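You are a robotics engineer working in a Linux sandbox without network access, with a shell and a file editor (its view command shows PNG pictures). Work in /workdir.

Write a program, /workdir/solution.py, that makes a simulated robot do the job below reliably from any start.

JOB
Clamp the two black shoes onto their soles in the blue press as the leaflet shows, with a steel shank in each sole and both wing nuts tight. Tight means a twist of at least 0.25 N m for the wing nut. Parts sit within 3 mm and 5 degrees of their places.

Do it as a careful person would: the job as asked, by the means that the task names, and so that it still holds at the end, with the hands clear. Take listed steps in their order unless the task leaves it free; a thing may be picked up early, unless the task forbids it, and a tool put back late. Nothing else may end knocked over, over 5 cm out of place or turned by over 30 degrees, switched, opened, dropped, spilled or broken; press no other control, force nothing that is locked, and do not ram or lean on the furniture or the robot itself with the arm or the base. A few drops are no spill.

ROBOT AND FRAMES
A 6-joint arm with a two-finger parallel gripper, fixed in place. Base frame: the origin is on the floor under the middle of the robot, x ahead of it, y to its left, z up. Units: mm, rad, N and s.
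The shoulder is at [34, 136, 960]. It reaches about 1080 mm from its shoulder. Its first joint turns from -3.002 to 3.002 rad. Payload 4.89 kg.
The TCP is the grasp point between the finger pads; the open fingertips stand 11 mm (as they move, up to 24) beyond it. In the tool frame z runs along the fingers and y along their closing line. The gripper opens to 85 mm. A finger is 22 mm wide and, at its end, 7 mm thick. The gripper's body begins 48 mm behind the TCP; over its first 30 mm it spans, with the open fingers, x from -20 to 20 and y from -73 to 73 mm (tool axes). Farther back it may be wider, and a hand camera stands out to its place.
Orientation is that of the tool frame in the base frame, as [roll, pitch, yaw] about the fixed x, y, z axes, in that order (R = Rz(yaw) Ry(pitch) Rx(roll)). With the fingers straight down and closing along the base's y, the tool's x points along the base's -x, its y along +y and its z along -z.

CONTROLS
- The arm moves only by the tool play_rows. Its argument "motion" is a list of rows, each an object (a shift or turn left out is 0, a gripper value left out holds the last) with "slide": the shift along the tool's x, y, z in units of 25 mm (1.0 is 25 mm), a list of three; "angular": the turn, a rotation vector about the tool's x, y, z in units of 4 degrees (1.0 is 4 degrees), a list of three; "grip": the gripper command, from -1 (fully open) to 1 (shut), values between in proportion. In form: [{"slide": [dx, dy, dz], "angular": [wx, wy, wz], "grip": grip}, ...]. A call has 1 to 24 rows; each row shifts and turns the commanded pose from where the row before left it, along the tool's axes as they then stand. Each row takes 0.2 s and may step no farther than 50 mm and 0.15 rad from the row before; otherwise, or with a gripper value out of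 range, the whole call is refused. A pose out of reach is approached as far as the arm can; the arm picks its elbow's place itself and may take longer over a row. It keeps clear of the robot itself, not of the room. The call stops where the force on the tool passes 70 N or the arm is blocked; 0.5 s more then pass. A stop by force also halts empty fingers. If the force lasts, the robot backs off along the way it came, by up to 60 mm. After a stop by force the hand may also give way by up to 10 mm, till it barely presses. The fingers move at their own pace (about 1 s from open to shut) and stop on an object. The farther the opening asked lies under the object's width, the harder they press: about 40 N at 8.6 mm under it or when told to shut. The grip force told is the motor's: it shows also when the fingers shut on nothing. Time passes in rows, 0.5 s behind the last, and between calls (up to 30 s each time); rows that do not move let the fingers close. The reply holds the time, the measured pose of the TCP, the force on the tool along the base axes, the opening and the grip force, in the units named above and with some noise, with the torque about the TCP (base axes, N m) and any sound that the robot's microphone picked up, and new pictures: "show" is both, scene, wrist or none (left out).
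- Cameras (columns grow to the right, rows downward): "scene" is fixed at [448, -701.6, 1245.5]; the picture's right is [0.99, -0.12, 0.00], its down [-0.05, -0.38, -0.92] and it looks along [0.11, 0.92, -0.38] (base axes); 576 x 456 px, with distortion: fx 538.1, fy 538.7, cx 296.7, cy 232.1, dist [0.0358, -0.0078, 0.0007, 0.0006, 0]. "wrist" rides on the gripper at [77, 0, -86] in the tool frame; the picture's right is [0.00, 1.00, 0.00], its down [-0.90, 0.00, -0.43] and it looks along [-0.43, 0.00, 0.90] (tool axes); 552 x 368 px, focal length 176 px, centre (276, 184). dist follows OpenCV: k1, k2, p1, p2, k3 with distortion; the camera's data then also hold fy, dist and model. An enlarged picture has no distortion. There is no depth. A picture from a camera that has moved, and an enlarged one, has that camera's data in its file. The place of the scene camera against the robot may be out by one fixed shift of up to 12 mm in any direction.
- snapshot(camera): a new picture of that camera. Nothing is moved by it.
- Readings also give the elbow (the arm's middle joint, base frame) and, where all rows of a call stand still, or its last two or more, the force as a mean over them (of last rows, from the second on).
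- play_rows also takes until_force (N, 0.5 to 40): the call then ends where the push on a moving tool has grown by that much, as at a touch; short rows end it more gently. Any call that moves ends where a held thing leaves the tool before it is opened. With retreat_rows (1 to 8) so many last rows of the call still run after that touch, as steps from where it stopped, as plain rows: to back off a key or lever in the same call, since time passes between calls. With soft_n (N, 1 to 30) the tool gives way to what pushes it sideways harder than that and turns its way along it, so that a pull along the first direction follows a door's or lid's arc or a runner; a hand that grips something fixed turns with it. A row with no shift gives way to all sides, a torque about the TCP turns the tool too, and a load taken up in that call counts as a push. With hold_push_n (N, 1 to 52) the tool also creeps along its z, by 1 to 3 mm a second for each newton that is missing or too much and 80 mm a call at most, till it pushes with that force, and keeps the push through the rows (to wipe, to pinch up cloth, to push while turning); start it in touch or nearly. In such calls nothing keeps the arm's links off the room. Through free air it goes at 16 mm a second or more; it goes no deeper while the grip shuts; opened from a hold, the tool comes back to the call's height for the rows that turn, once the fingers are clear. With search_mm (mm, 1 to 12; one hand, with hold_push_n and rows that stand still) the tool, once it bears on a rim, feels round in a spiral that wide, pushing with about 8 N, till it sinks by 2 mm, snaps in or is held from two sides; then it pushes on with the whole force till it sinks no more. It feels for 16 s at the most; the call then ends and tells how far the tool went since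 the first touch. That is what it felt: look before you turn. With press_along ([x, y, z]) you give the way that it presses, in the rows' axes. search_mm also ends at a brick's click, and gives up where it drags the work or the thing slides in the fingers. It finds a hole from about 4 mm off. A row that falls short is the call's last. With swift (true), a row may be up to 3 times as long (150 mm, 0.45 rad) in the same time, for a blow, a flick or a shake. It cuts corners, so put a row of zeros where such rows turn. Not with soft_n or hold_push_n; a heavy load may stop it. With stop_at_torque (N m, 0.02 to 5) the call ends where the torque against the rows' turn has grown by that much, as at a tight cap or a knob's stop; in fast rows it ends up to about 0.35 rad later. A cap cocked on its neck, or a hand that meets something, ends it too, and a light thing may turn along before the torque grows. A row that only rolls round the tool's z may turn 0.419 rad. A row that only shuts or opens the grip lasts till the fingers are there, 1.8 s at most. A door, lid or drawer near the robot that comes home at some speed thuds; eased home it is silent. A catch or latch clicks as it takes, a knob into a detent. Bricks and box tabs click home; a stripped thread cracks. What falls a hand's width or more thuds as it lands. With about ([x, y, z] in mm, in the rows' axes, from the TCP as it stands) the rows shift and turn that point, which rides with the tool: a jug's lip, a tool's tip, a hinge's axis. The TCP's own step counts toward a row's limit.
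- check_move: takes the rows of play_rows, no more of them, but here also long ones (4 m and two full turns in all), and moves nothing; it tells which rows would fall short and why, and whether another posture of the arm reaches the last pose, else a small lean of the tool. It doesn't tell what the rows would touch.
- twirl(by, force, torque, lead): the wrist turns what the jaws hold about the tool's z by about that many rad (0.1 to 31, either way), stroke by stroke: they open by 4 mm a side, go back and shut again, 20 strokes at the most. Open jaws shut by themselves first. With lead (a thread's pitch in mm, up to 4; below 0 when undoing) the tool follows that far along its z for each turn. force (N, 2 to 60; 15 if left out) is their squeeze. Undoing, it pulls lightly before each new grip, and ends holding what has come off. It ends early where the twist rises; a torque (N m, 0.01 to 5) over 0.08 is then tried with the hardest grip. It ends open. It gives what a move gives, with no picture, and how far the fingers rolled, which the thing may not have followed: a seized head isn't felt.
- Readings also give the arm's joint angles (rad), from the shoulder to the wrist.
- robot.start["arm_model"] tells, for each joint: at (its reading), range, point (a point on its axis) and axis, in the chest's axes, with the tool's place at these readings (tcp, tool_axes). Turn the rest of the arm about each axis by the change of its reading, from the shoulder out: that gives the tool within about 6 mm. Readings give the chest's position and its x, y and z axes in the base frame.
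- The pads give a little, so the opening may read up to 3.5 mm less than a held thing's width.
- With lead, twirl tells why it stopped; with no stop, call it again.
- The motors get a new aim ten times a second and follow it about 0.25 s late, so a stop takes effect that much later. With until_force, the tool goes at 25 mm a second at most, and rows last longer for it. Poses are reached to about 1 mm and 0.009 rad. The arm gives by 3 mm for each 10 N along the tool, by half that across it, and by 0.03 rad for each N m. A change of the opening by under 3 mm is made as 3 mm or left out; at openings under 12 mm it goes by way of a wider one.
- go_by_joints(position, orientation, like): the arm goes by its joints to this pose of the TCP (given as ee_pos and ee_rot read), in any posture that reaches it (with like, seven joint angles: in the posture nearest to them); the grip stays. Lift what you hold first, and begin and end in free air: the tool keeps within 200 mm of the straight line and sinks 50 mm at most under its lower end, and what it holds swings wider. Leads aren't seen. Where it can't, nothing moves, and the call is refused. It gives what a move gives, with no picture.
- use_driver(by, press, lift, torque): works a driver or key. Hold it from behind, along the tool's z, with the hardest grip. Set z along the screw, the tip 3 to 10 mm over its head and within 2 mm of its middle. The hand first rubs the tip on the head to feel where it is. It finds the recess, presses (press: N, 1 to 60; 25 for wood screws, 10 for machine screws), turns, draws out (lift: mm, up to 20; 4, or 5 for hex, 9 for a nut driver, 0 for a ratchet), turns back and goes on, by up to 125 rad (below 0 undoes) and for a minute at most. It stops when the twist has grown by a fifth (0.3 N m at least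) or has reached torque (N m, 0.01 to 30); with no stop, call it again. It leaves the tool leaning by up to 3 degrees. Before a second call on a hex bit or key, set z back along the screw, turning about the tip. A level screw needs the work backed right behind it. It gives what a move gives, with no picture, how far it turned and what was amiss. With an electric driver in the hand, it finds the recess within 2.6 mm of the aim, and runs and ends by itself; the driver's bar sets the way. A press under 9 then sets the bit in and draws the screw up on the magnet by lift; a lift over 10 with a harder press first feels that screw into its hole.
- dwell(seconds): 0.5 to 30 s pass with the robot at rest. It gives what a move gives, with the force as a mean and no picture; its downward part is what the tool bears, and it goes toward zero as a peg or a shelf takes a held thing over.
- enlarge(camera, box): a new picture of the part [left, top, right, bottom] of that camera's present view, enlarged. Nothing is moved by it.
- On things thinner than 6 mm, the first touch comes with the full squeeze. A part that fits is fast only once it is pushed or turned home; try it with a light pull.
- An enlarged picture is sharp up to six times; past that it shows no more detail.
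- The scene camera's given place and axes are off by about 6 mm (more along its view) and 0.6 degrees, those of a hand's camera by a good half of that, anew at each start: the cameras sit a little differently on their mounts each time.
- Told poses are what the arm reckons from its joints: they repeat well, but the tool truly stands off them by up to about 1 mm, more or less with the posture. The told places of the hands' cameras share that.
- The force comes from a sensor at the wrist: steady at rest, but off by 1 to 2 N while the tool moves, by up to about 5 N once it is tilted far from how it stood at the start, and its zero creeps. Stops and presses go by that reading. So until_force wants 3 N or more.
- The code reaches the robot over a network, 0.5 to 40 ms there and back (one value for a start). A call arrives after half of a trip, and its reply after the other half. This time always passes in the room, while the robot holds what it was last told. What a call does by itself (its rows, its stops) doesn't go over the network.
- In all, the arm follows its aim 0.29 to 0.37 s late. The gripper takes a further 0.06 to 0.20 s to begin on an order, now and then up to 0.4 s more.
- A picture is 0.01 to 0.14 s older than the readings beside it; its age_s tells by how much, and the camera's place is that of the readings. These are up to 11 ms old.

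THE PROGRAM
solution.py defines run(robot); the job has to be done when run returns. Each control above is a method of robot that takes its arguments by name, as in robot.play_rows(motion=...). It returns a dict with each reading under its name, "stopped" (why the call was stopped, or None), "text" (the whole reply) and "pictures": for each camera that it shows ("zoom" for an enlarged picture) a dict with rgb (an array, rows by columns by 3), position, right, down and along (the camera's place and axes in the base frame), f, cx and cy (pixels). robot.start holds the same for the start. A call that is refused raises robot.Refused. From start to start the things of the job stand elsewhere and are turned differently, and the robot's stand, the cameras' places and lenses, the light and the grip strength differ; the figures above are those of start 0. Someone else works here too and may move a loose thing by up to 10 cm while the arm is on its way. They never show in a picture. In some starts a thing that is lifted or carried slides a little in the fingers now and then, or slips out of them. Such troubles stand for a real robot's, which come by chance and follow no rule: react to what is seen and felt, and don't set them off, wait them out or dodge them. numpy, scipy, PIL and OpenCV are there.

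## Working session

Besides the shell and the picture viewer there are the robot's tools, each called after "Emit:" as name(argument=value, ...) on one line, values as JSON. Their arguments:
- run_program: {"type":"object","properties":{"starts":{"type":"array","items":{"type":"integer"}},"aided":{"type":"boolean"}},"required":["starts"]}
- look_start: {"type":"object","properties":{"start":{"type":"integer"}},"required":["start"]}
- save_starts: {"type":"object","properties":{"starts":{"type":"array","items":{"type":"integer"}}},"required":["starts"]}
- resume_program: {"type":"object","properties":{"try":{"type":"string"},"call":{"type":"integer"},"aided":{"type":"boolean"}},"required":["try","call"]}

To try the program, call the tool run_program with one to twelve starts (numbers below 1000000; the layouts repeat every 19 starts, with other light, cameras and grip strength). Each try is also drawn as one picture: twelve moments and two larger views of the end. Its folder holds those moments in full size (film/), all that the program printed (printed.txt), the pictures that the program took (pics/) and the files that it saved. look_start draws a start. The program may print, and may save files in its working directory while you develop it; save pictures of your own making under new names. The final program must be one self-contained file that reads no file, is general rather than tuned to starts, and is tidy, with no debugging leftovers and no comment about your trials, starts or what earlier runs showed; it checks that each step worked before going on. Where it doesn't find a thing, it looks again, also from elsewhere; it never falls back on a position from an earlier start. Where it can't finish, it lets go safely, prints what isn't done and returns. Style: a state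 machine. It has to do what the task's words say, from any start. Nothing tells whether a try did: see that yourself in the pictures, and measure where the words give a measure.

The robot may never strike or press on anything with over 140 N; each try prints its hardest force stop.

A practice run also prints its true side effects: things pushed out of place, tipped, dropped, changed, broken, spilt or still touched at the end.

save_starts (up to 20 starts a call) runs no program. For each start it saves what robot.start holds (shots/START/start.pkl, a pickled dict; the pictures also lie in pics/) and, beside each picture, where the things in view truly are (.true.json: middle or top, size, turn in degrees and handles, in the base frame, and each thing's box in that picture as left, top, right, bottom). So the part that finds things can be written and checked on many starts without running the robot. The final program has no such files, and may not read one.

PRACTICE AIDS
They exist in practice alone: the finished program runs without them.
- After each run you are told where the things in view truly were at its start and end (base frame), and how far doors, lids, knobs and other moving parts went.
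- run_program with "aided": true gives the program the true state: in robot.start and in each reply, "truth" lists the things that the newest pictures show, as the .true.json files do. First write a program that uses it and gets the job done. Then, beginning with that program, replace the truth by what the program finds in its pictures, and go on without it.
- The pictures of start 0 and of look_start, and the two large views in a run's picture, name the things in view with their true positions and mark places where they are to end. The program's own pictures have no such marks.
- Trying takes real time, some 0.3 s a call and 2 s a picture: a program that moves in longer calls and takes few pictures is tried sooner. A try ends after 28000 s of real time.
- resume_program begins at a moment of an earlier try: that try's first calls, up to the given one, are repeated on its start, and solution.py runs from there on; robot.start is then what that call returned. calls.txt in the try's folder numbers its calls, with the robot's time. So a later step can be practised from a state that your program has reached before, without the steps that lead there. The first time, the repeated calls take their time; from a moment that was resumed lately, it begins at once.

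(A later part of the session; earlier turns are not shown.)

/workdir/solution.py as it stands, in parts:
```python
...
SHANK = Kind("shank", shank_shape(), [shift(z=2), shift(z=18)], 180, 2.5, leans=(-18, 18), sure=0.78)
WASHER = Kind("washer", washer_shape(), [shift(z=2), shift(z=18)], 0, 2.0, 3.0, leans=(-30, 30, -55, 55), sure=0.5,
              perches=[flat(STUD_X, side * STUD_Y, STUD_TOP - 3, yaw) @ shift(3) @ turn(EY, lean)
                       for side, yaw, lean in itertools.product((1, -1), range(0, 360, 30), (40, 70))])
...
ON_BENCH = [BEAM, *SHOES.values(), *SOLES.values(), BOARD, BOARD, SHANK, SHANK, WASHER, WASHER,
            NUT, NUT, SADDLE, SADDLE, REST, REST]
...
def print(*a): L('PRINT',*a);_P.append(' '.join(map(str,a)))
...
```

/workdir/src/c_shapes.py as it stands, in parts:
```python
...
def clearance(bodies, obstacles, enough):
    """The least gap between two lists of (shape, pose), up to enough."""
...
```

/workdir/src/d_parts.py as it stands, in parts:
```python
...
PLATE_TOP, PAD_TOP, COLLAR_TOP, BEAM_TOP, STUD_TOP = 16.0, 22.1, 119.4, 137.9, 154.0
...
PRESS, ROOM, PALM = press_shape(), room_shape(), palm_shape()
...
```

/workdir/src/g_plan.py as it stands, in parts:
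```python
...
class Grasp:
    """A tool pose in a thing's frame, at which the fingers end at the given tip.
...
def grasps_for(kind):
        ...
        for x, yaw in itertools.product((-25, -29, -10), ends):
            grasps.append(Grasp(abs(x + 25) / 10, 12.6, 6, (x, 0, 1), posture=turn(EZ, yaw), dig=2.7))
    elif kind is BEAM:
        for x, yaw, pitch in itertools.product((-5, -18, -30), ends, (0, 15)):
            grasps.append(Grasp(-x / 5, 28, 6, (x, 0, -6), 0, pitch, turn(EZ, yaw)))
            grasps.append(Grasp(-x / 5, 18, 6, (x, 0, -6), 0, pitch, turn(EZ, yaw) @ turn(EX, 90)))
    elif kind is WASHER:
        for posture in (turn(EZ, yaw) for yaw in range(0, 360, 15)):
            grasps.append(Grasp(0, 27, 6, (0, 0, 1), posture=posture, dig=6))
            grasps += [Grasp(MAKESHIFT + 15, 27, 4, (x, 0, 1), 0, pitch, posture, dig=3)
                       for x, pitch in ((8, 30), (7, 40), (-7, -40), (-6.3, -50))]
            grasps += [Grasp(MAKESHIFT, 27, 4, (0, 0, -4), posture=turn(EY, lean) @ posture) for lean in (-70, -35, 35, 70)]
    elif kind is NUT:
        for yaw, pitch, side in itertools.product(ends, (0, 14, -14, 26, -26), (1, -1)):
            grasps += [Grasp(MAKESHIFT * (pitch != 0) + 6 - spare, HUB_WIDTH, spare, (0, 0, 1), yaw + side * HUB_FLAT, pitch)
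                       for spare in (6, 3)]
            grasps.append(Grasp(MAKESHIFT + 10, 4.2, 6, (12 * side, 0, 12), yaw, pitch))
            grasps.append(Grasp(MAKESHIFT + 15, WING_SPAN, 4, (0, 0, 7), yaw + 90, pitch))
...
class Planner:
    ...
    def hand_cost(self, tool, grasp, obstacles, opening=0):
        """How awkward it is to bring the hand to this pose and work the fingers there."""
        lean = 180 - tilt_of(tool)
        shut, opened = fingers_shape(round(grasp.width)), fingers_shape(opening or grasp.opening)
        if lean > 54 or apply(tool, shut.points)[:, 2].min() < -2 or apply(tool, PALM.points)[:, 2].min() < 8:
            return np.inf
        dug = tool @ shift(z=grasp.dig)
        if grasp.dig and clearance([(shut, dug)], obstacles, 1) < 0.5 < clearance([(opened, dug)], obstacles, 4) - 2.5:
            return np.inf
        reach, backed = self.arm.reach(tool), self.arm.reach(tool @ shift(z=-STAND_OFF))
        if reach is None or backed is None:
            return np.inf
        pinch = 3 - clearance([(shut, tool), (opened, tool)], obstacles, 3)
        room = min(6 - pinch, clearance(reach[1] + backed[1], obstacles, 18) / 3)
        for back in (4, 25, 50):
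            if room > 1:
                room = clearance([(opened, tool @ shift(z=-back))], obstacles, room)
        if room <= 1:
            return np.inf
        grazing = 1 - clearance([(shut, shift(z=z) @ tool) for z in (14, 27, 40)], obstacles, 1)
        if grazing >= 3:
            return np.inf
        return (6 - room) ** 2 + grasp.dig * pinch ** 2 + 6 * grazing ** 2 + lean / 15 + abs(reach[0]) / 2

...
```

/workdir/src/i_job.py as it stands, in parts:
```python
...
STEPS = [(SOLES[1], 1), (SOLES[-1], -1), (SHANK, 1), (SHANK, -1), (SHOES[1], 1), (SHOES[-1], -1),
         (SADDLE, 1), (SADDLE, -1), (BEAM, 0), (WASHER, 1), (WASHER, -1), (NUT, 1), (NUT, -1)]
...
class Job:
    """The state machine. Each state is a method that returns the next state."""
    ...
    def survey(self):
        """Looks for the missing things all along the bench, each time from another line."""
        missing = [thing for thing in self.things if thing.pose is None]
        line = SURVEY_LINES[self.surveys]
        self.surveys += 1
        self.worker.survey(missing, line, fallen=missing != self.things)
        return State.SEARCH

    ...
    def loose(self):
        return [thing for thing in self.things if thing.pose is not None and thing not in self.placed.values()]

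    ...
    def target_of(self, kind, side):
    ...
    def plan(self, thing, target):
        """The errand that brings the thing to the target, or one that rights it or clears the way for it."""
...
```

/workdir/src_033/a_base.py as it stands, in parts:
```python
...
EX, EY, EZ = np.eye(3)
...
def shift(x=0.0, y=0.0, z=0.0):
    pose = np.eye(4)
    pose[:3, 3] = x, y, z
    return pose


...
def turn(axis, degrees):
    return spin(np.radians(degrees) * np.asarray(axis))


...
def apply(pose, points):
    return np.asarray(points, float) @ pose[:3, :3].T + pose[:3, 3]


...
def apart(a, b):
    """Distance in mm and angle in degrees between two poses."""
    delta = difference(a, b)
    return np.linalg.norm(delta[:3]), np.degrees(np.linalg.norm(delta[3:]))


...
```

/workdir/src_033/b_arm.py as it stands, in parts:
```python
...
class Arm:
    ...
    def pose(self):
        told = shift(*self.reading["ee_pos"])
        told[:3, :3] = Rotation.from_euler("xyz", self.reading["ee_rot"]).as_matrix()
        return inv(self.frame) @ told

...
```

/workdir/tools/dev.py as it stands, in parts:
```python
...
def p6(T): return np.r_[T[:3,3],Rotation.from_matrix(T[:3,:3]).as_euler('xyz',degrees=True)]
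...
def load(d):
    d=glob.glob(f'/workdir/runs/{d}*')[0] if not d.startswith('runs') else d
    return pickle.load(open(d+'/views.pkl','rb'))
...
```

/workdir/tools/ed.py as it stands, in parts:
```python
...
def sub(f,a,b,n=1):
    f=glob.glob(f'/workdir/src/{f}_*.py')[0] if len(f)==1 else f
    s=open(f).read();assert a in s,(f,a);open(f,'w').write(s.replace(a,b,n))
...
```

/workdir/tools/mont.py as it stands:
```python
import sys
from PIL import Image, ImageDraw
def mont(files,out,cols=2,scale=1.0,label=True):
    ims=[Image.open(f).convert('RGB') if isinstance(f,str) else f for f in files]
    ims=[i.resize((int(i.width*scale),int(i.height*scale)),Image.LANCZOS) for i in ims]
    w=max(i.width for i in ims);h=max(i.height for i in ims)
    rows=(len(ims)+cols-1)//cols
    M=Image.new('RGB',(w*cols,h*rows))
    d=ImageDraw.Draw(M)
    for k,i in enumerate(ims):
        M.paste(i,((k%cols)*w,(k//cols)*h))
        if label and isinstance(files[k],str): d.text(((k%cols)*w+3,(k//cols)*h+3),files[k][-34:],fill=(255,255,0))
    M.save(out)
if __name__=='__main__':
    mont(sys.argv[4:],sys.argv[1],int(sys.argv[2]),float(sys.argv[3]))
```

```bash
cd /workdir; cat tools/hook.py; cat tools/mk.sh; cat tools/pl.py; cat tools/dev.py
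```

```text
# ---- development hooks
import pickle,time,os,traceback,sys
np.set_printoptions(precision=1,suppress=True,linewidth=200)
_f=open('log.txt','w');_t0=time.process_time();_V=[];_F=[];_W=[None];_depth=[0];_truth=[None];_calls=[0]
import builtins
def L(*a): builtins.print(f'{_calls[0]:3d}',*a,file=_f,flush=True)
def p6(T): return None if T is None else ' '.join(f'{x:.1f}' for x in np.r_[T[:3,3],Rotation.from_matrix(T[:3,:3]).as_euler('xyz',degrees=True)])
def tp6(T): return p6(T@turn(EY,180))
_KEY={'sole':'gum','shoe':'black','saddle':'press saddle'}
def terr(shape,T):
    k=[k for k in ON_BENCH if k.shape is shape]
    if not _truth[0] or not k or T is None: return ''
    k=k[0];F=_W[0].arm.frame;c=apply(T,shape.bounds.mean(0))
    tr=[(c-apply(inv(F),t['centre']),wrap(yaw_of(F@T)-t['yaw'],k.period or 1e-3),t['tilt']) for t in _truth[0] if _KEY.get(k.name,k.name) in t['name'] and 'tilt' in t]
    if not tr: return ''
    e=min(tr,key=lambda e:np.linalg.norm(e[0]));return f'| err {e[0]} {e[1]:.1f} tilt {e[2]}'
_seen={}
def _changes(truth):
    w=_W[0];F=inv(w.arm.frame)
    for t in truth:
        if 'centre' not in t: continue
        old=_seen.setdefault(t['name'],[]);c=np.array(t['centre'],float)
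        if any(np.linalg.norm(c-o)<3 for o in old): continue
        old.append(c)
        if _calls[0]>36 and not (w.held and _KEY.get(w.held.name,w.held.name) in t['name']): L('  NEWPOS',t['name'],apply(F,c),round(wrap(t.get('yaw',0)+yaw_of(F))),t.get('tilt'))
CHAOS={};DRILL=[];_J=[None];_n=[0]
_chaos=[False];_dropped=collections.Counter()
LATE={};_late=[0];MOST={}
_hv=Worker.hover
def _hover(w,goal,pts):
    if _late[0]==2:
        _late[0]=0;_chaos[0]=True;d=_rng.normal(0,5,2);L('CHAOS hover',d)
        w.arm.move(shift(*d,8)@goal) if _chaos.__setitem__(0,False) is None else 0
        _chaos[0]=True;w.move(shift(*d,6)@goal)
    return _hv(w,goal,pts)
Worker.hover=_hover
_tr=Worker.travel
def _travel(w,*a,**k):
    j=_J[0]
    if w.held and not k and (DRILL and j.step or _dropped[w.held]<1 and _rng.random()<CHAOS.get(w.held.name,0)): _chaos[0]=True;_dropped[w.held]+=1;_n[0]+=1
    elif w.held and not k and j.step and _dropped[w.held]<MOST.get(w.held.name,1) and _rng.random()<LATE.get(w.held.name,0): _late[0]=_rng.integers(1,3);_dropped[w.held]+=1
    try: return _tr(w,*a,**k)
    finally: _chaos[0]=False;_late[0]*=_late[0]==2
Worker.travel=_travel
_ch,_fin,_to,_ALL=Job.choose,Job.finish,Job.target_of,list(STEPS)
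def _choose(j):
    _J[0]=j
    if DRILL:
        if _n[0]>=DRILL[0][1]+1: return _finish(j,'passed')
        if getattr(j,'_n',0)!=_n[0]: j._n=_n[0];j.troubles=j.surveys=j.errands=0;j.planner.failures.clear()
        s=_ALL[DRILL[0][0]];STEPS.remove(s);STEPS.insert(0,s)
        if j.troubles>7 or j.surveys>1: return State.FINISH
    return _ch(j)
def _finish(j,how='FAILED'):
    if DRILL:
        print('the drill',DRILL.pop(0),how,_n[0]);_n[0]=0;j.troubles=j.surveys=j.errands=0
        if DRILL: return State.RECOVER
    return _fin(j)
def _target_of(j,*a):
    if not DRILL: return _to(j,*a)
    old=j.placed;j.placed={}
    for st in _ALL[:2]+_ALL[4:6]: t=Thing(st[0]);t.pose=_to(j,*st).poses[0];j.placed[st]=t
    try: return _to(j,*a)
    finally: j.placed=old
_pl=Job.place
def _place(j):
    if DRILL and j.step and _n[0]>=DRILL[0][1]: _n[0]+=1;j.step=None;j.worker.put_back();return State.SEARCH
    return _pl(j)
Job.choose,Job.finish,Job.target_of,Job.place=_choose,_finish,_target_of,_place
_lf=Worker.look_for
def _look_for(w,th,*a):
    h=th.hint;_lf(w,th,*a);F=inv(w.arm.frame)
    tr=[(apply(F,t['centre']),t) for t in _truth[0] or [] if _KEY.get(th.name,th.name) in t['name'] and 'tilt' in t]
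    c,t=min(tr,key=lambda x:np.linalg.norm((x[0]-h[:3,3])[:2]),default=(None,None))
    L('SOUGHT',th.name,h[:3,3].round().astype(int),'true',None if t is None else (c.round().astype(int).tolist(),t['tilt']),'NOT FOUND' if th.pose is None else f'found {tilt_of(th.pose):.0f} '+terr(th.shape,th.pose).split('tilt')[0])
Worker.look_for=_look_for
class Spy:
    def __init__(s,r):
        global _rng;_rng=np.random.default_rng(int(np.sum(r.start['pictures']['wrist']['rgb'],dtype=np.int64)));s.r=r;s.start=r.start;s.Refused=r.Refused
    def __getattr__(s,n):
        def call(**k):
            drop=n=='play_rows' and _chaos[0]
            if drop:
                _chaos[0]=False;rows=k['motion'];i=_rng.integers(len(rows) if _rng.random()<.25 else min(8,len(rows)));rows=[dict(x) for x in rows[:min(i+2,14)]];i=min(i,len(rows)-1)
                rows[i]['grip']=grip_value(_W[0].arm.opening+25);k=dict(motion=rows+[{}]*7+[{'grip':1},{}])
            elif n=='play_rows' and _late[0]==1 and 1<len(k['motion'])<24 and 'slide' in k['motion'][0]:
                drop=True;_late[0]=0;rows=k['motion'];i=max(0,len(rows)-1-_rng.integers(6));rows=[dict(x) for x in rows[:i+2]]
                if i>8: s.r.play_rows(motion=rows[:i-4]);rows=rows[i-4:];i=4
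                rows[i]['grip']=grip_value(_W[0].arm.opening+25);k=dict(motion=rows+[{}]*7+[{'grip':1},{}]);L('CHAOS late')
            r=getattr(s.r,n)(**k);_calls[0]+=1
            if drop: r['stopped']='CHAOS: the held thing left the tool'
            if r.get('truth'):
                _truth[0]=r['truth'];_changes(r['truth'])
            m=k.get('motion',[])
            if 'ee_pos' in r and _W[0] and (r['stopped'] or len(k)>1 or n!='play_rows' or (m and list(m[0])==['grip'])):
                a=_W[0].arm;old=a.reading;a.reading=r
                L('  ',n[:4],{x:y for x,y in k.items() if x!='motion'} or '',tp6(a.pose),'w',r['width'],'ff',r['finger_force'],'F',a.force,'M',np.round(a.torque,2).tolist(),(r['stopped'] or '').replace('the force on the tool changed by','dF')[:90],
                  *[l for l in r['text'].split('\n') if l.split(':')[0] not in s.start and not l.startswith(('mean force','stopped','joints allow'))])
                a.reading=old
            return r
        return call
def _wrap(c,n,after):
    f=getattr(c,n)
    def g(*a,**k):
        _depth[0]+=1
        try: r=f(*a,**k)
        finally: _depth[0]-=1
        if _depth[0]==0: after(n,r,*a,**k)
        return r
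    setattr(c,n,g)
def _fit(n,r,shape,name,views):
    ids=[getattr(v,'id',-1) for v in views]
    if r[0] is not None: _F.append((name,[k.shape for k in ON_BENCH].index(shape) if name!='press' else -1,r[0],ids))
    if n!='fit' and (n!='polish' or r[1]<.6): L(f'  #{len(_F)-1}',n,name,'v',ids[-1:],p6(r[0]),f's={r[1]:.2f}',terr(shape,r[0]))
for _nm in ('fit','polish','settle'): _wrap(Kind,_nm,lambda n,r,k,pose,views,*a,**kw:_fit(n,r,k.shape,k.name,views))
_wrap(Kind,'search',lambda n,r,k,views,*a,**kw:_fit(n,r,k.shape,k.name,views))
_look=Worker.look
def _l(w,*a,**k):
    v=_look(w,*a,**k);v.id=len(_V)
    _V.append(dict(png=cv2.imencode('.png',v.rgb.astype(np.uint8))[1],f=v.focal,c=v.centre+.5,pose=v.pose,white=v.white,tool=w.arm.pose,w=w.arm.opening,things=[t.pose for t in w.things],truth=_truth[0],frame=w.arm.frame,mount=w.mount,call=_calls[0],in_hand=w.in_hand));return v
Worker.look=_l
_mh=Worker.has_slid
def _m(w,*a,**k):
    th=w.held;_depth[0]+=1
    try: r=_mh(w,*a,**k)
    finally: _depth[0]-=1
    class v: id=len(_V)-1
    d=w.debug
    _fit(('SLID ' if r else 'held ')+f'{d[1]:.2f} {d[2]:.1f} ['+p6(d[3])+']',(w.arm.pose@w.in_hand,d[0]),th.shape,th.kind.name,[v]);return r
Worker.has_slid=_m
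_tk=Worker.take
def _t(w,thing,grasp,*a,**k):
    L('TAKE',thing.kind.name,p6(thing.pose),'tool',tp6(thing.pose@grasp.pose),'w',grasp.width,f'cpu {time.process_time()-_t0:.0f}');return _tk(w,thing,grasp,*a,**k)
Worker.take=_t
_wi=Worker.__init__
def _i(w,r): _wi(w,r);_W[0]=w
Worker.__init__=_i
_ri=Retry.__init__
def _r(s,*a): L('RETRY',*a);_ri(s,*a)
Retry.__init__=_r
for _s in State:
    if hasattr(Job,_s.name.lower()):
        def _g(j,f=getattr(Job,_s.name.lower()),n=_s.name):
            L('==',n,f'cpu {time.process_time()-_t0:.0f}',(p6(j.errand.goal)+' tool '+tp6(j.errand.goal@j.errand.grasp.pose)) if n=='PLACE' else '');return f(j)
        setattr(Job,_s.name.lower(),_g)
_print=print;_P=[]
def print(*a): L('PRINT',*a);_P.append(' '.join(map(str,a)))
_run=run
def run(robot):
    try: _run(Spy(robot))
    except Exception: L(traceback.format_exc());print(traceback.format_exc()[-100:])
    L(f'cpu {time.process_time()-_t0:.0f}');_print(len(_P),_P[-1][:100])
    pickle.dump((_V,_F),open('views.pkl','wb'))
cd /workdir; cat src/*.py tools/hook.py > solution.py; echo "$1" >> solution.py; cd /tmp && python3 - <<'E'
import ast,builtins,pickle
src=open('/workdir/solution.py').read();G={};exec(src,G)
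import symtable
def walk(t):
    for s in t.get_symbols():
        if s.is_global() and s.is_referenced() and s.get_name() not in G and not hasattr(builtins,s.get_name()) and t.get_name()!='top': print('UNDEFINED',s.get_name(),t.get_name())
    for c in t.get_children(): walk(c)
walk(symtable.symtable(src,'s','exec'))
class R:
    start=pickle.load(open('/workdir/shots/0/start.pkl','rb'));Refused=KeyError
    def snapshot(s,camera): return s.start
    def play_rows(s,**k): raise SystemExit('smoke ok')
G['run'](R())
E
# pl.py : plans the first saddle errand for all surveyed layouts, with soles, shanks and shoes put away
exec(open('/workdir/tools/dev.py').read())
from multiprocessing import Pool
D=pickle.load(open('/workdir/survey.pkl','rb'))
def one(s):
    class R: start=pickle.load(open(f'/workdir/shots/{s}/start.pkl','rb'))
    j=Job(R);a=j.arm;a.frame=D[s]['frame']
    for t,p in zip(j.things,pickle.load(open(f'/workdir/v/poses{s}.pkl','rb'))): t.pose=p
    out=[];t0=time.time()
    for step in STEPS:
        tg=j.target_of(*step);sp=[t for t in j.loose() if t.kind is step[0]]
        if not sp: out.append('none');continue
        t=min(sp,key=lambda t:apart(t.pose,tg.poses[0])[0])
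        for n in range(5):
            old=t.pose
            try: e=j.plan(t,tg)
            except Retry: out.append(f'FAIL {t.name} {p6(old).round()}');t.pose=tg.poses[0];break
            if e.target is not tg or e.grasp.cost>12:
                q=lambda T:'%d,%d,%d'%tuple(p6(T@turn(EY,180))[3:].round())
                tip=apply(e.grasp.pose,[0,0,18])
                out.append(f"{e.thing.name[:4]}{'' if e.target is tg else 'ROLL' if e.target.opening else 'PARK'} x{tip[0]:.0f} {q(e.thing.pose@e.grasp.pose)}>{e.goal[1,3]:.0f} {q(e.goal@e.grasp.pose)}")
            e.thing.pose=e.outcome
            if e.target is tg: break
        j.placed[step]=t
    return f'{s} {time.time()-t0:.0f}s '+' | '.join(out)
print('\n'.join(Pool(2).map(one,list(map(int,sys.argv[1:])) or range(19))))
import glob,pickle,json,sys,time
from PIL import Image
sys.path.insert(0,'/workdir/tools')
from mont import mont
for f in sorted(glob.glob('/workdir/src/*.py')): exec(compile(open(f).read(),f,'exec'))
np.set_printoptions(precision=2,suppress=True,linewidth=200)
def p6(T): return np.r_[T[:3,3],Rotation.from_matrix(T[:3,:3]).as_euler('xyz',degrees=True)]
def loadpics(d):
    out=[]
    for f in sorted(glob.glob(d+'/pics/*zoom.png')):
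        p=json.load(open(f[:-3]+'json'));p['rgb']=np.array(Image.open(f).convert('RGB'));out.append(p)
    return out
def overlay(view,items,scale=1.5,crop=True,size=None,gamma=.75,others=()):
    P=[view.project(apply(T,view.edges_of(S,T,others)[0][:,0])) for S,T in items]
    P=np.concatenate(P) if P else np.zeros((0,2))
    lo,hi=np.zeros(2),view.size.astype(float)
    if crop and len(P): lo=np.maximum(P.min(0)-15,0);hi=np.minimum(P.max(0)+15,view.size)
    if size: scale=min(size[0]/(hi-lo)[0],size[1]/(hi-lo)[1])
    M=np.array([[scale,0,-lo[0]*scale],[0,scale,-lo[1]*scale]])
    im=cv2.warpAffine((255*(view.rgb/255)**gamma).astype(np.uint8),M,tuple(((hi-lo)*scale).astype(int)),flags=cv2.INTER_CUBIC)
    for p in (P-lo)*scale: cv2.circle(im,tuple(np.round(p*4).astype(int)),3,(0,255,0),-1,cv2.LINE_AA,2)
    return im
def show(ims,cols=1,out='/workdir/v/a.png'): mont([Image.fromarray(i) for i in ims],out,cols)
def gridview(view,T,xr,yr,z,s,grid=10,axes=(0,1,2)):
    xs=np.arange(xr[0],xr[1],1/s);ys=np.arange(yr[1],yr[0],-1/s)
    X,Y=np.meshgrid(xs,ys);P=np.zeros(X.shape+(3,));P[...,axes[0]]=X;P[...,axes[1]]=Y;P[...,axes[2]]=z
    im=np.clip(sample(view.rgb,view.project(apply(T,P)),cv2.INTER_CUBIC),0,255)
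    if not grid: return im
    im=(255*(im/255.)**.75).astype(np.uint8)
    for x in range(int(np.ceil(xr[0]/grid))*grid,xr[1],grid):
        for y in range(int(np.ceil(yr[0]/grid))*grid,yr[1],grid):
            c=(int(round((x-xr[0])*s)),int(round((yr[1]-y)*s)));cv2.circle(im,c,1 if x and y else 2,(0,255,255),-1)
        if x%(2*grid)==0: cv2.putText(im,str(x),(int((x-xr[0])*s)-8,10),0,.35,(255,0,0))
    for y in range(int(np.ceil(yr[0]/grid))*grid,yr[1],grid):
        cv2.putText(im,str(y),(0,int((yr[1]-y)*s)+3),0,.35,(255,0,0))
    return im
def fitshape(build,x0,sig,views,reach=(3,2,1,1),kin=0.3,others=()):
    """build(x)->list of polylines/edges array (N,4,3) of fixed N + Shape for visibility"""
    x0=np.array(x0,float);n=len(x0);x=np.r_[x0,np.zeros(3*len(views))];x0=x.copy();sig=np.r_[np.broadcast_to(sig,n),[kin]*3*len(views)]
    for r in reach:
      for it in range(3):
        global along
        old=along;counts=[]
        def rec(a,b,s):
            p=old(a,b,s);counts.append(len(p));return p
        along=rec;S=build(x[:n]);var=[]
        for k in range(n):
            itc=iter(counts)
            def rep(a,b,s):
                c=next(itc);return a+(b-a)*((np.arange(c)+.5)/c)[:,None]
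            along=rep;xx=x[:n].copy();xx[k]+=1e-3*sig[k];var.append(build(xx).points)
        along=old
        A=[];B=[];W=[]
        for i,v in enumerate(views):
            e,_=v.edges_of(S,np.eye(4),others)
            if len(e)<3: continue
            key={p.tobytes():j for j,p in enumerate(S.points)};idx=[key[p.tobytes()] for p in e[:,0]]
            px,nr=v.trace(e,inv(v.pose));sc=v.focal/np.linalg.norm(e[:,0].mean(0)-v.eye);w=max(.8,r*sc/2)
            o,s,cr=v.crossings(px,nr,2.5*w);ww=cr*np.sqrt(s)*np.exp(-.5*(o/w)**2);j=ww.argmax(1);o=o[np.arange(len(j)),j];ww=ww.max(1);ww=ww/(ww+.3)
            J=np.zeros((len(e),len(x)))
            for k in range(n): J[:,k]=1e3*((v.project(var[k][idx])-px)*nr).sum(1)
            for k in range(3): J[:,n+3*i+k]=((v.project(e[:,0]+np.eye(3)[k]*kin)-px)*nr).sum(1)
            A.append(J);B.append(o);W.append(ww)
        A,B,W=map(np.concatenate,(A,B,W))
        st=np.linalg.solve((A.T*W)@A+np.eye(len(x))*2,A.T@(W*B)-2*(x-x0)/sig)*sig
        x+=st
        for i,v in enumerate(views): v.pose[:3,3]-=st[n+3*i:n+3*i+3]
    print('rms px',np.sqrt((W*B*B).sum()/W.sum()),'w',W.mean(),'kin',np.abs(x[n:]).max())
    return x[:n]
def getv(*names):
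    V=pickle.load(open('/workdir/views.pkl','rb'));return [View(V[n][0],inv(V[n][1])@told_pose(V[n][0])@V[n][2]) for n in names]
def logs():
    out={}
    for f in glob.glob('/workdir/runs/00[89]_*/log.pkl')+glob.glob('/workdir/runs/010_*/log.pkl'): out[int(f.split('start')[1].split('/')[0])]=f
    return dict(sorted(out.items()))
def load(d):
    d=glob.glob(f'/workdir/runs/{d}*')[0] if not d.startswith('runs') else d
    return pickle.load(open(d+'/views.pkl','rb'))
def mkview(v): return View(dict(rgb=cv2.imdecode(v['png'],1),f=v['f'],cx=v['c'][0],cy=v['c'][1]),v['pose'].copy(),v['white'],[(fingers_shape(round(v['w'])),v['tool'])])
def planner_at(run,vi):
    V,F=load(run);v=V[vi];d=glob.glob(f'/workdir/runs/{run}*')[0]
    class R: start=pickle.load(open(f'/workdir/shots/{int(d.split("start")[1])%19}/start.pkl','rb'))
    j=Job(R);a=j.arm;a.frame=v['frame'];a.aim=v['tool'];T=a.frame@a.aim
    a.reading=dict(R.start,ee_pos=T[:3,3],ee_rot=Rotation.from_matrix(T[:3,:3]).as_euler('xyz'),width=v['w'])
    q=a.kinematics.solve(T)
    if q is not None: a.reading['joint angles']=q
    for t,p in zip(j.things,v['things']): t.pose=p
    j.worker.mount=v['mount']
    return j
```

```bash
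cd /workdir; export OMP_NUM_THREADS=1; cat > /tmp/a.py <<'E'
exec(open('/workdir/tools/dev.py').read())
for s in range(19):
    P=pickle.load(open(f'/workdir/v/poses{s}.pkl','rb'))
    print(s,[(k.name,p6(p).round().astype(int).tolist()) for k,p in zip(ON_BENCH,P) if k in (WASHER,SHANK) and p is not None])
E
python3 /tmp/a.py; tail -40 solution.py
```

```text
0 [('shank', [-99, 391, 19, 0, 0, 90]), ('shank', [-101, -253, 19, 0, 0, 87]), ('washer', [-100, 307, 19, 0, 0, 0]), ('washer', [-106, -337, 20, 0, 0, 0])]
1 [('shank', [-122, -251, 19, 0, 0, 91]), ('shank', [-100, 391, 14, 1, 0, 90]), ('washer', [-121, -335, 19, 0, 0, 0]), ('washer', [-100, 306, 15, 0, 0, 0])]
2 [('shank', [-108, 384, 18, 1, -1, 88]), ('shank', [-114, -223, 18, 1, 0, 89]), ('washer', [-111, 300, 18, 0, 0, 0]), ('washer', [-116, -307, 18, 0, 0, 0])]
3 [('shank', [-103, -239, 18, 1, 0, 88]), ('shank', [-100, 391, 18, 5, -2, 90]), ('washer', [-106, -323, 19, 0, 0, 0]), ('washer', [-100, 307, 17, 0, 1, 0])]
4 [('shank', [-104, -284, 18, 0, 0, 90]), ('shank', [-100, 391, 18, 0, 0, 90]), ('washer', [-104, -368, 20, 0, 0, 0]), ('washer', [-100, 307, 19, 0, 0, 0])]
5 [('shank', [-101, 391, 17, 1, 0, 90]), ('shank', [-122, -286, 18, 0, 0, 91]), ('washer', [-101, 307, 18, 0, 0, 0]), ('washer', [-120, -370, 20, 0, -1, 0])]
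6 [('shank', [-99, 391, 19, 1, 0, 90]), ('shank', [-118, -243, 19, 1, 0, 90]), ('washer', [-100, 307, 19, 0, 0, 0]), ('washer', [-118, -327, 19, 0, 0, 0])]
7 [('shank', [-101, -306, 18, 0, 0, 87]), ('shank', [-99, 436, 16, 0, 0, 91]), ('washer', [-105, -390, 19, 0, 0, 0]), ('washer', [-97, 352, 18, 0, 0, 0])]
8 [('shank', [-108, 398, 18, 0, 0, 87]), ('shank', [-99, -260, 19, 0, 1, 90]), ('washer', [-112, 314, 19, 0, 0, 0]), ('washer', [-99, -344, 21, 0, -1, 0])]
9 [('shank', [-103, 407, 18, 1, -1, 88]), ('shank', [-109, -262, 19, 1, 0, 88]), ('washer', [-106, 324, 19, 0, 1, 0]), ('washer', [-112, -346, 19, 0, 1, 0])]
10 [('shank', [-114, -264, 19, 1, 0, 88]), ('shank', [-99, 391, 19, 1, -1, 90]), ('washer', [-118, -348, 19, 0, 0, 0]), ('washer', [-100, 307, 19, 0, 0, 0])]
11 [('shank', [-110, -243, 18, 1, 0, 86]), ('shank', [-99, 391, 18, 1, 0, 90]), ('washer', [-116, -327, 19, 0, 0, 0]), ('washer', [-99, 307, 19, 0, 0, 0])]
12 [('shank', [-101, 388, 18, 1, 0, 84]), ('shank', [-112, -231, 19, 1, 0, 90]), ('washer', [-112, -315, 19, 0, 0, 0]), ('washer', [-109, 304, 19, 0, 0, 0])]
13 [('shank', [-111, -236, 18, 1, 0, 87]), ('shank', [-122, 398, 18, 1, -1, 91]), ('washer', [-116, -320, 19, 0, 0, 0]), ('washer', [-120, 314, 18, 0, 1, 0])]
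14 [('shank', [-116, 407, 19, 1, 0, 97]), ('shank', [-118, -262, 18, 1, 0, 88]), ('washer', [-105, 323, 19, 0, 0, 0]), ('washer', [-120, -346, 19, 0, 0, 0])]
15 [('shank', [-98, -203, 18, 1, 0, 88]), ('shank', [-120, 410, 19, 1, 0, 93]), ('washer', [-116, 326, 19, 0, 0, 0]), ('washer', [-102, -287, 18, 0, 0, 0])]
16 [('shank', [-114, -229, 19, 0, 0, 90]), ('shank', [-99, 390, 19, 1, 0, 90]), ('washer', [-99, 307, 20, 0, 0, 0]), ('washer', [-114, -313, 20, 0, 0, 0])]
17 [('shank', [-109, 407, 18, 1, 0, 86]), ('shank', [-118, -229, 18, 0, 0, 91]), ('washer', [-115, 323, 19, 0, 0, 0]), ('washer', [-116, -313, 19, 0, 0, 0])]
18 [('shank', [-123, -268, 18, 0, 1, 91]), ('shank', [-111, 408, 16, 1, 0, 92]), ('washer', [-108, 324, 17, 0, 0, 0]), ('washer', [-121, -352, 19, 0, 0, 0])]
_print=print;_P=[]
def print(*a): L('PRINT',*a);_P.append(' '.join(map(str,a)))
_run=run
def run(robot):
    try: _run(Spy(robot))
    except Exception: L(traceback.format_exc());print(traceback.format_exc()[-100:])
    L(f'cpu {time.process_time()-_t0:.0f}');_print(len(_P),_P[-1][:100])
    pickle.dump((_V,_F),open('views.pkl','wb'))
def _exp(j):
    _J[0]=j;w=j.worker;a=w.arm;th=[t for t in j.things if t.kind is WASHER and t.pose[1,3]<0][0]
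    P=shift(60,-30,PAD_TOP) if _rng.random()<0 else j.planner.parking(th).poses[0]
    e=j.planner.errand(th,Target(WASHER.twins(P),makeshift=True));w.take(th,e.grasp)
    w.lay_down(e.goal@e.grasp.pose);th.pose=P;w.let_go()
    res=collections.defaultdict(str)
    for n in range(30):
        v=n%5
        try:
            w.measure(th,[w.look_at(th.shape,th.pose)],True)
            yaw=heading_of(e.goal@e.grasp.pose)+_rng.uniform(-15,15)
            g=Grasp(0,27,3 if v==3 else 6,(9,0,1) if v==4 else (0,0,1),0,8 if v==4 else 0,dig=4)
            goal=flat(*th.pose[:2,3],0,yaw)@g.pose
            a.grip(g.opening);a.move(goal@shift(z=-8),step=15);a.move(goal@shift(z=4),step=3,until_force=6);z0=a.pose[2,3]
            if v==1: a.move(a.aim@shift(z=2.5),step=1)
            if v==2: a.play([{}]*5+[{'grip':1}]+[{}]*6,a.aim,hold_push_n=10)
            if v==3:
                for o in (29,26,23,20): a.play([{'grip':grip_value(o)}],a.aim)
            if v!=2: a.grip(0)
            w0,f0,z1=a.opening,a.force[2],a.pose[2,3];low=a.pose
            a.move(shift(z=30)@a.aim,step=8);a.rest()
            res[v]+=f' {z1-z0:.1f}/{f0:.0f}/{w0:.1f}'+('+' if a.opening>20 else '-')
            if a.opening>20: a.move(shift(*(P-th.pose)[:2,3],1.5)@low,step=4)
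            a.grip(39);a.move(shift(z=50)@low,step=15)
            if res[v][-1]=='+': th.pose=P
        except Retry as r:
            th.lose(P);w.look_for(th)
            if th.pose is None: break
            w.travel(hand(*th.pose[:2,3],80,heading_of(e.goal@e.grasp.pose)),39)
    for v in res: print('the exp',v,res[v])
    return State.DONE
Job.choose=_exp
```

```bash
cd /workdir; export OMP_NUM_THREADS=1; cat tools/ed.py; cat > /tmp/e.py <<'E'
exec(open('/workdir/tools/ed.py').read())
sub('g','''            grasps.append(Grasp(0, 27, 6, (0, 0, 1), posture=posture, dig=6))
''','''            grasps.append(Grasp(0, 27, 6, (0, 0, -5), posture=posture))
            grasps.append(Grasp(20, 27, 6, (9, 0, 1), 0, 8, posture, dig=4))
''')
sub('g','''        if lean > 54 or apply(tool, shut.points)[:, 2].min() < -2 or apply(tool, PALM.points)[:, 2].min() < 8:
''','''        lowest = apply(tool, shut.points)[:, 2].min()
        if lean > 54 or lowest < -2 or apply(tool, PALM.points)[:, 2].min() < 8:
''')
sub('g','''        pinch = 3 - clearance([(shut, tool), (opened, tool)], obstacles, 3)
''','''        pinch = 3 - min(lowest + 2, clearance([(shut, tool), (opened, tool)], obstacles, 3))
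''')
E
python3 /tmp/e.py; python3 tools/pl.py
```

```text
import glob
def sub(f,a,b,n=1):
    f=glob.glob(f'/workdir/src/{f}_*.py')[0] if len(f)==1 else f
    s=open(f).read();assert a in s,(f,a);open(f,'w').write(s.replace(a,b,n))
def between(f,a,b,new):
    f=glob.glob(f'/workdir/src/{f}_*.py')[0] if len(f)==1 else f
    s=open(f).read();i=s.index(a);j=s.index(b,i+1) if b else len(s);open(f,'w').write(s[:i]+new+s[j:])
0 38s wingPARK x-1 0,14,-58>-180 0,14,-23 | shoe x-23 1,-28,5>50 0,-28,2 | saddPARK x76 0,-15,78>380 0,-14,-90 | saddROLL x14 0,0,180>441 45,0,0 | saddPARK x76 0,-6,98>-380 0,0,-90 | saddROLL x14 0,0,0>-457 45,0,-176
1 24s wingPARK x-14 11,-7,43>300 0,-14,0 | shoe x-23 0,-28,2>-50 0,-28,-2 | saddPARK x76 0,-8,82>380 0,-7,-90 | saddROLL x14 0,0,180>441 45,-1,0 | saddROLL x28 7,-13,-10>-460 46,-10,180
2 14s wingPARK x-3 0,14,-83>220 0,26,67 | saddROLL x0 1,15,5>440 46,10,11 | saddROLL x-1 -1,-30,-7>-441 -49,-21,22
3 26s wingPARK x12 1,0,-35>220 0,0,0 | sole x-48 -1,-13,4>50 0,-12,4 | sole x-48 1,-12,-4>-50 0,-12,-4 | saddPARK x76 0,-22,75>360 0,-21,90 | saddROLL x14 0,0,0>441 45,0,0 | saddROLL x14 -1,0,105>-441 45,0,-180
4 24s sole x-48 -1,-12,4>50 0,-12,4 | sole x-48 1,-12,-4>-50 0,-12,-4 | saddPARK x76 0,-22,86>360 0,-21,90 | saddROLL x14 0,0,0>441 -45,0,180 | saddROLL x14 0,0,8>-441 -45,0,0
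5 39s shoe x-23 1,-28,2>50 0,-28,2 | shoe x-23 0,-28,-1>-50 0,-28,-2 | saddPARK x76 -3,20,-131>380 0,21,-90 | saddROLL x12 0,15,180>441 46,10,11 | saddROLL x12 0,-15,-11>-441 -46,-11,11 | wingPARK x0 0,-26,73>360 0,-26,0
6 34s sole x-48 -1,-12,4>50 0,-12,4 | sole x-48 1,-12,-4>-50 0,-12,-4 | saddPARK x76 0,1,88>360 0,-7,90 | saddROLL x12 0,15,0>452 46,10,5 | saddROLL x14 -1,0,32>-441 -45,0,0 | wingPARK x12 0,0,83>240 0,0,90
7 30s shoe x-23 1,-28,2>50 0,-28,2 | shoe x-23 0,-28,-2>-50 0,-28,-2 | saddPARK x76 -1,0,83>340 0,-7,90 | saddROLL x14 0,0,0>434 45,0,8 | saddROLL x12 -1,-15,0>-441 -46,-11,11 | wingPARK x-3 0,-26,84>380 0,-26,22
8 24s wingPARK x1 1,-14,-65>500 0,-14,67 | shoe x-23 0,-28,-3>-50 0,-28,-2 | none | none | wingPARK x-3 0,-26,96>-220 0,-26,158 | wingPARK x1 0,-14,67>360 0,-14,-112
9 27s sole x-48 -1,-12,6>50 0,-12,4 | wingPARK x0 0,0,-88>-180 0,0,22 | saddROLL x12 -2,12,164>488 46,11,2 | saddROLL x14 0,0,69>-441 45,0,180 | wingPARK x14 0,14,90>-220 0,14,0
10 32s wingPARK x-0 -4,-12,94>460 0,0,-22 | shoe x-23 1,-28,5>50 0,-28,2 | saddPARK x14 -6,0,-76>-260 0,0,0 | shoe x-23 0,-28,-2>-50 0,-28,-2 | saddROLL x14 0,0,0>-441 -45,0,0 | saddPARK x76 0,-15,82>360 0,-14,90 | saddROLL x12 0,15,0>441 46,10,11
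11 16s saddROLL x0 1,15,-85>-441 46,11,-169 | wingPARK x-12 0,0,-50>-220 0,0,180
12 26s wingPARK x-1 0,-14,126>500 0,-14,68 | wingPARK x0 0,0,4>-180 0,0,22 | shoe x-23 0,-28,-4>-50 0,-28,-2 | wingPARK x-1 0,-14,68>380 0,-14,-22
13 26s wingPARK x-12 0,0,-27>320 0,0,0 | shoe x-23 1,-28,-2>50 0,-28,2 | shoe x-23 0,-28,-3>-50 0,-28,-2 | saddPARK x76 0,-1,91>400 0,-7,-90 | saddROLL x14 0,0,180>441 45,0,0
14 13s wingPARK x-0 0,0,55>460 0,0,68 | shoe x-23 1,-28,0>50 0,-28,2 | saddROLL x-15 -2,1,-170>-440 -45,0,0
15 13s wingPARK x0 0,0,-75>-180 0,0,22 | shoe x-23 1,-28,1>50 0,-28,2 | shoe x-23 0,-28,-2>-50 0,-28,-2
16 25s solePARK x-34 1,18,-3>260 0,18,-3 | saddROLL x14 -1,-1,-14>-440 -45,0,0 | wingPARK x12 0,0,78>480 0,0,0
17 19s wingPARK x0 0,0,10>-180 0,0,22 | shoe x-23 1,-28,2>50 0,-28,2 | wingPARK x-3 0,-26,53>440 0,-26,22
18 18s saddROLL x11 1,30,-40>441 49,20,22 | saddROLL x16 -7,13,179>-457 -46,10,-9 | wingPARK x-3 0,-26,122>360 0,-26,67
```

```bash
cd /workdir; export OMP_NUM_THREADS=1; cat > /tmp/a.py <<'E'
exec(open('/workdir/tools/dev.py').read())
D=pickle.load(open('/workdir/survey.pkl','rb'))
s=2
class R: start=pickle.load(open(f'/workdir/shots/{s}/start.pkl','rb'))
j=Job(R);a=j.arm;a.frame=D[s]['frame']
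for t,p in zip(j.things,pickle.load(open(f'/workdir/v/poses{s}.pkl','rb'))): t.pose=p
for step in STEPS[:9]:
    tg=j.target_of(*step);sp=[t for t in j.loose() if t.kind is step[0]]
    t=min(sp,key=lambda t:apart(t.pose,tg.poses[0])[0]);t.pose=tg.poses[0];j.placed[step]=t
w=[t for t in j.loose() if t.kind is WASHER][0];tg=j.target_of(WASHER,1)
for P in [w.pose,shift(0,200,0),shift(-20,160,0.5),shift(-20,80,BEAM_TOP),shift(40,118,PLATE_TOP),shift(-60,120,PLATE_TOP),shift(-140,60,0),shift(0,148,8)@turn(EX,-35),shift(50,108,20)@turn(EX,-15)]:
    w.pose=P;t0=time.time()
    try: e=j.plan(w,tg);print(p6(P).round(),e.target is tg,e.thing.name,round(e.grasp.cost),round(e.cost),p6(P@e.grasp.pose@turn(EY,180)).round(),p6(e.goal@e.grasp.pose@turn(EY,180)).round(),round(time.time()-t0))
    except Retry as r: print(p6(P),r,round(time.time()-t0))
E
python3 /tmp/a.py
```

```text
[-111.  300.   18.    0.    0.    0.] True washer 0 3 [-111.  300.   37.    0.    0.   30.] [-20. 116. 157.  -0.  -0.   0.] 5
[  0. 200.   0.   0.   0.   0.] True washer 21 24 [  4. 196.  26.   0.  -8. -45.] [-14. 118. 164.  -0.  -8.  15.] 2
[-20. 160.   0.   0.   0.   0.] False washer 120 127 [-18. 168.  27.   0.  40.  75.] [-18. 228.  26.   0.  40.  75.] 28
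[-20.  80. 138.   0.   0.   0.] True washer 0 16 [-20.  80. 157.   0.  -0. -90.] [-20. 116. 157.  -0.  -0.   0.] 1
[ 40. 118.  16.   0.   0.   0.] False washer 119 131 [  41.  122.   43.    0.  -30. -105.] [  41.  184.   27.    0.  -30. -105.] 31
[-60. 120.  16.   0.   0.   0.] False washer 120 133 [-62. 128.  42.   0.  40. 105.] [-42. 188.  26.   0.  40. 105.] 25
[-140.   60.    0.    0.    0.    0.] the washer cannot be taken as it lies 182
[  0. 148.   8. -35.   0.   0.] True washer 21 26 [  1. 159.  33. -11. -42. -70.] [-14. 118. 164.  -0.  -8.  15.] 1
[ 50. 108.  20. -15.   0.   0.] False washer 119 132 [  51.  119.   45.    5.  -44. -108.] [  41.  184.   27.    0.  -30. -105.] 49
```

```bash
cd /workdir; export OMP_NUM_THREADS=1; cat > /tmp/e.py <<'E'
exec(open('/workdir/tools/ed.py').read())
sub('g','''Grasp(0, 27, 6, (0, 0, -5), posture=posture))''','''Grasp(0, 27, 6, (0, 0, -4), posture=posture, dig=1))''')
E
python3 /tmp/e.py; sed -i 's/^for P in .*/for P in [w.pose,shift(-20,80,BEAM_TOP),shift(-22,100,BEAM_TOP),shift(30,50,119)]:/' /tmp/a.py; python3 /tmp/a.py; bash tools/mk.sh "LATE.update({'saddle':.3,'beam':.3,'washer':.7,'wing nut':.6});MOST.update({'washer':2,'wing nut':2})"
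```

```text
[-111.  300.   18.    0.    0.    0.] True washer 0 2 [-111.  300.   38.    0.    0.   30.] [-20. 116. 158.  -0.  -0.   0.] 1
[-20.  80. 138.   0.   0.   0.] True washer 21 43 [-15.  77. 164.   0.  -8. -30.] [-14. 116. 164.   0.  -8.   0.] 1
[-22. 100. 138.   0.   0.   0.] True washer 21 43 [-19. 105. 164.   0.  -8.  60.] [-14. 116. 164.  -0.  -8.   0.] 1
[ 30.  50. 119.   0.   0.   0.] True washer 0 5 [ 30.  50. 139.   0.  -0.   0.] [-20. 116. 158.   0.  -0.   0.] 0
UNDEFINED _rng _hover
UNDEFINED _rng _travel
UNDEFINED _rng callsmoke ok
```

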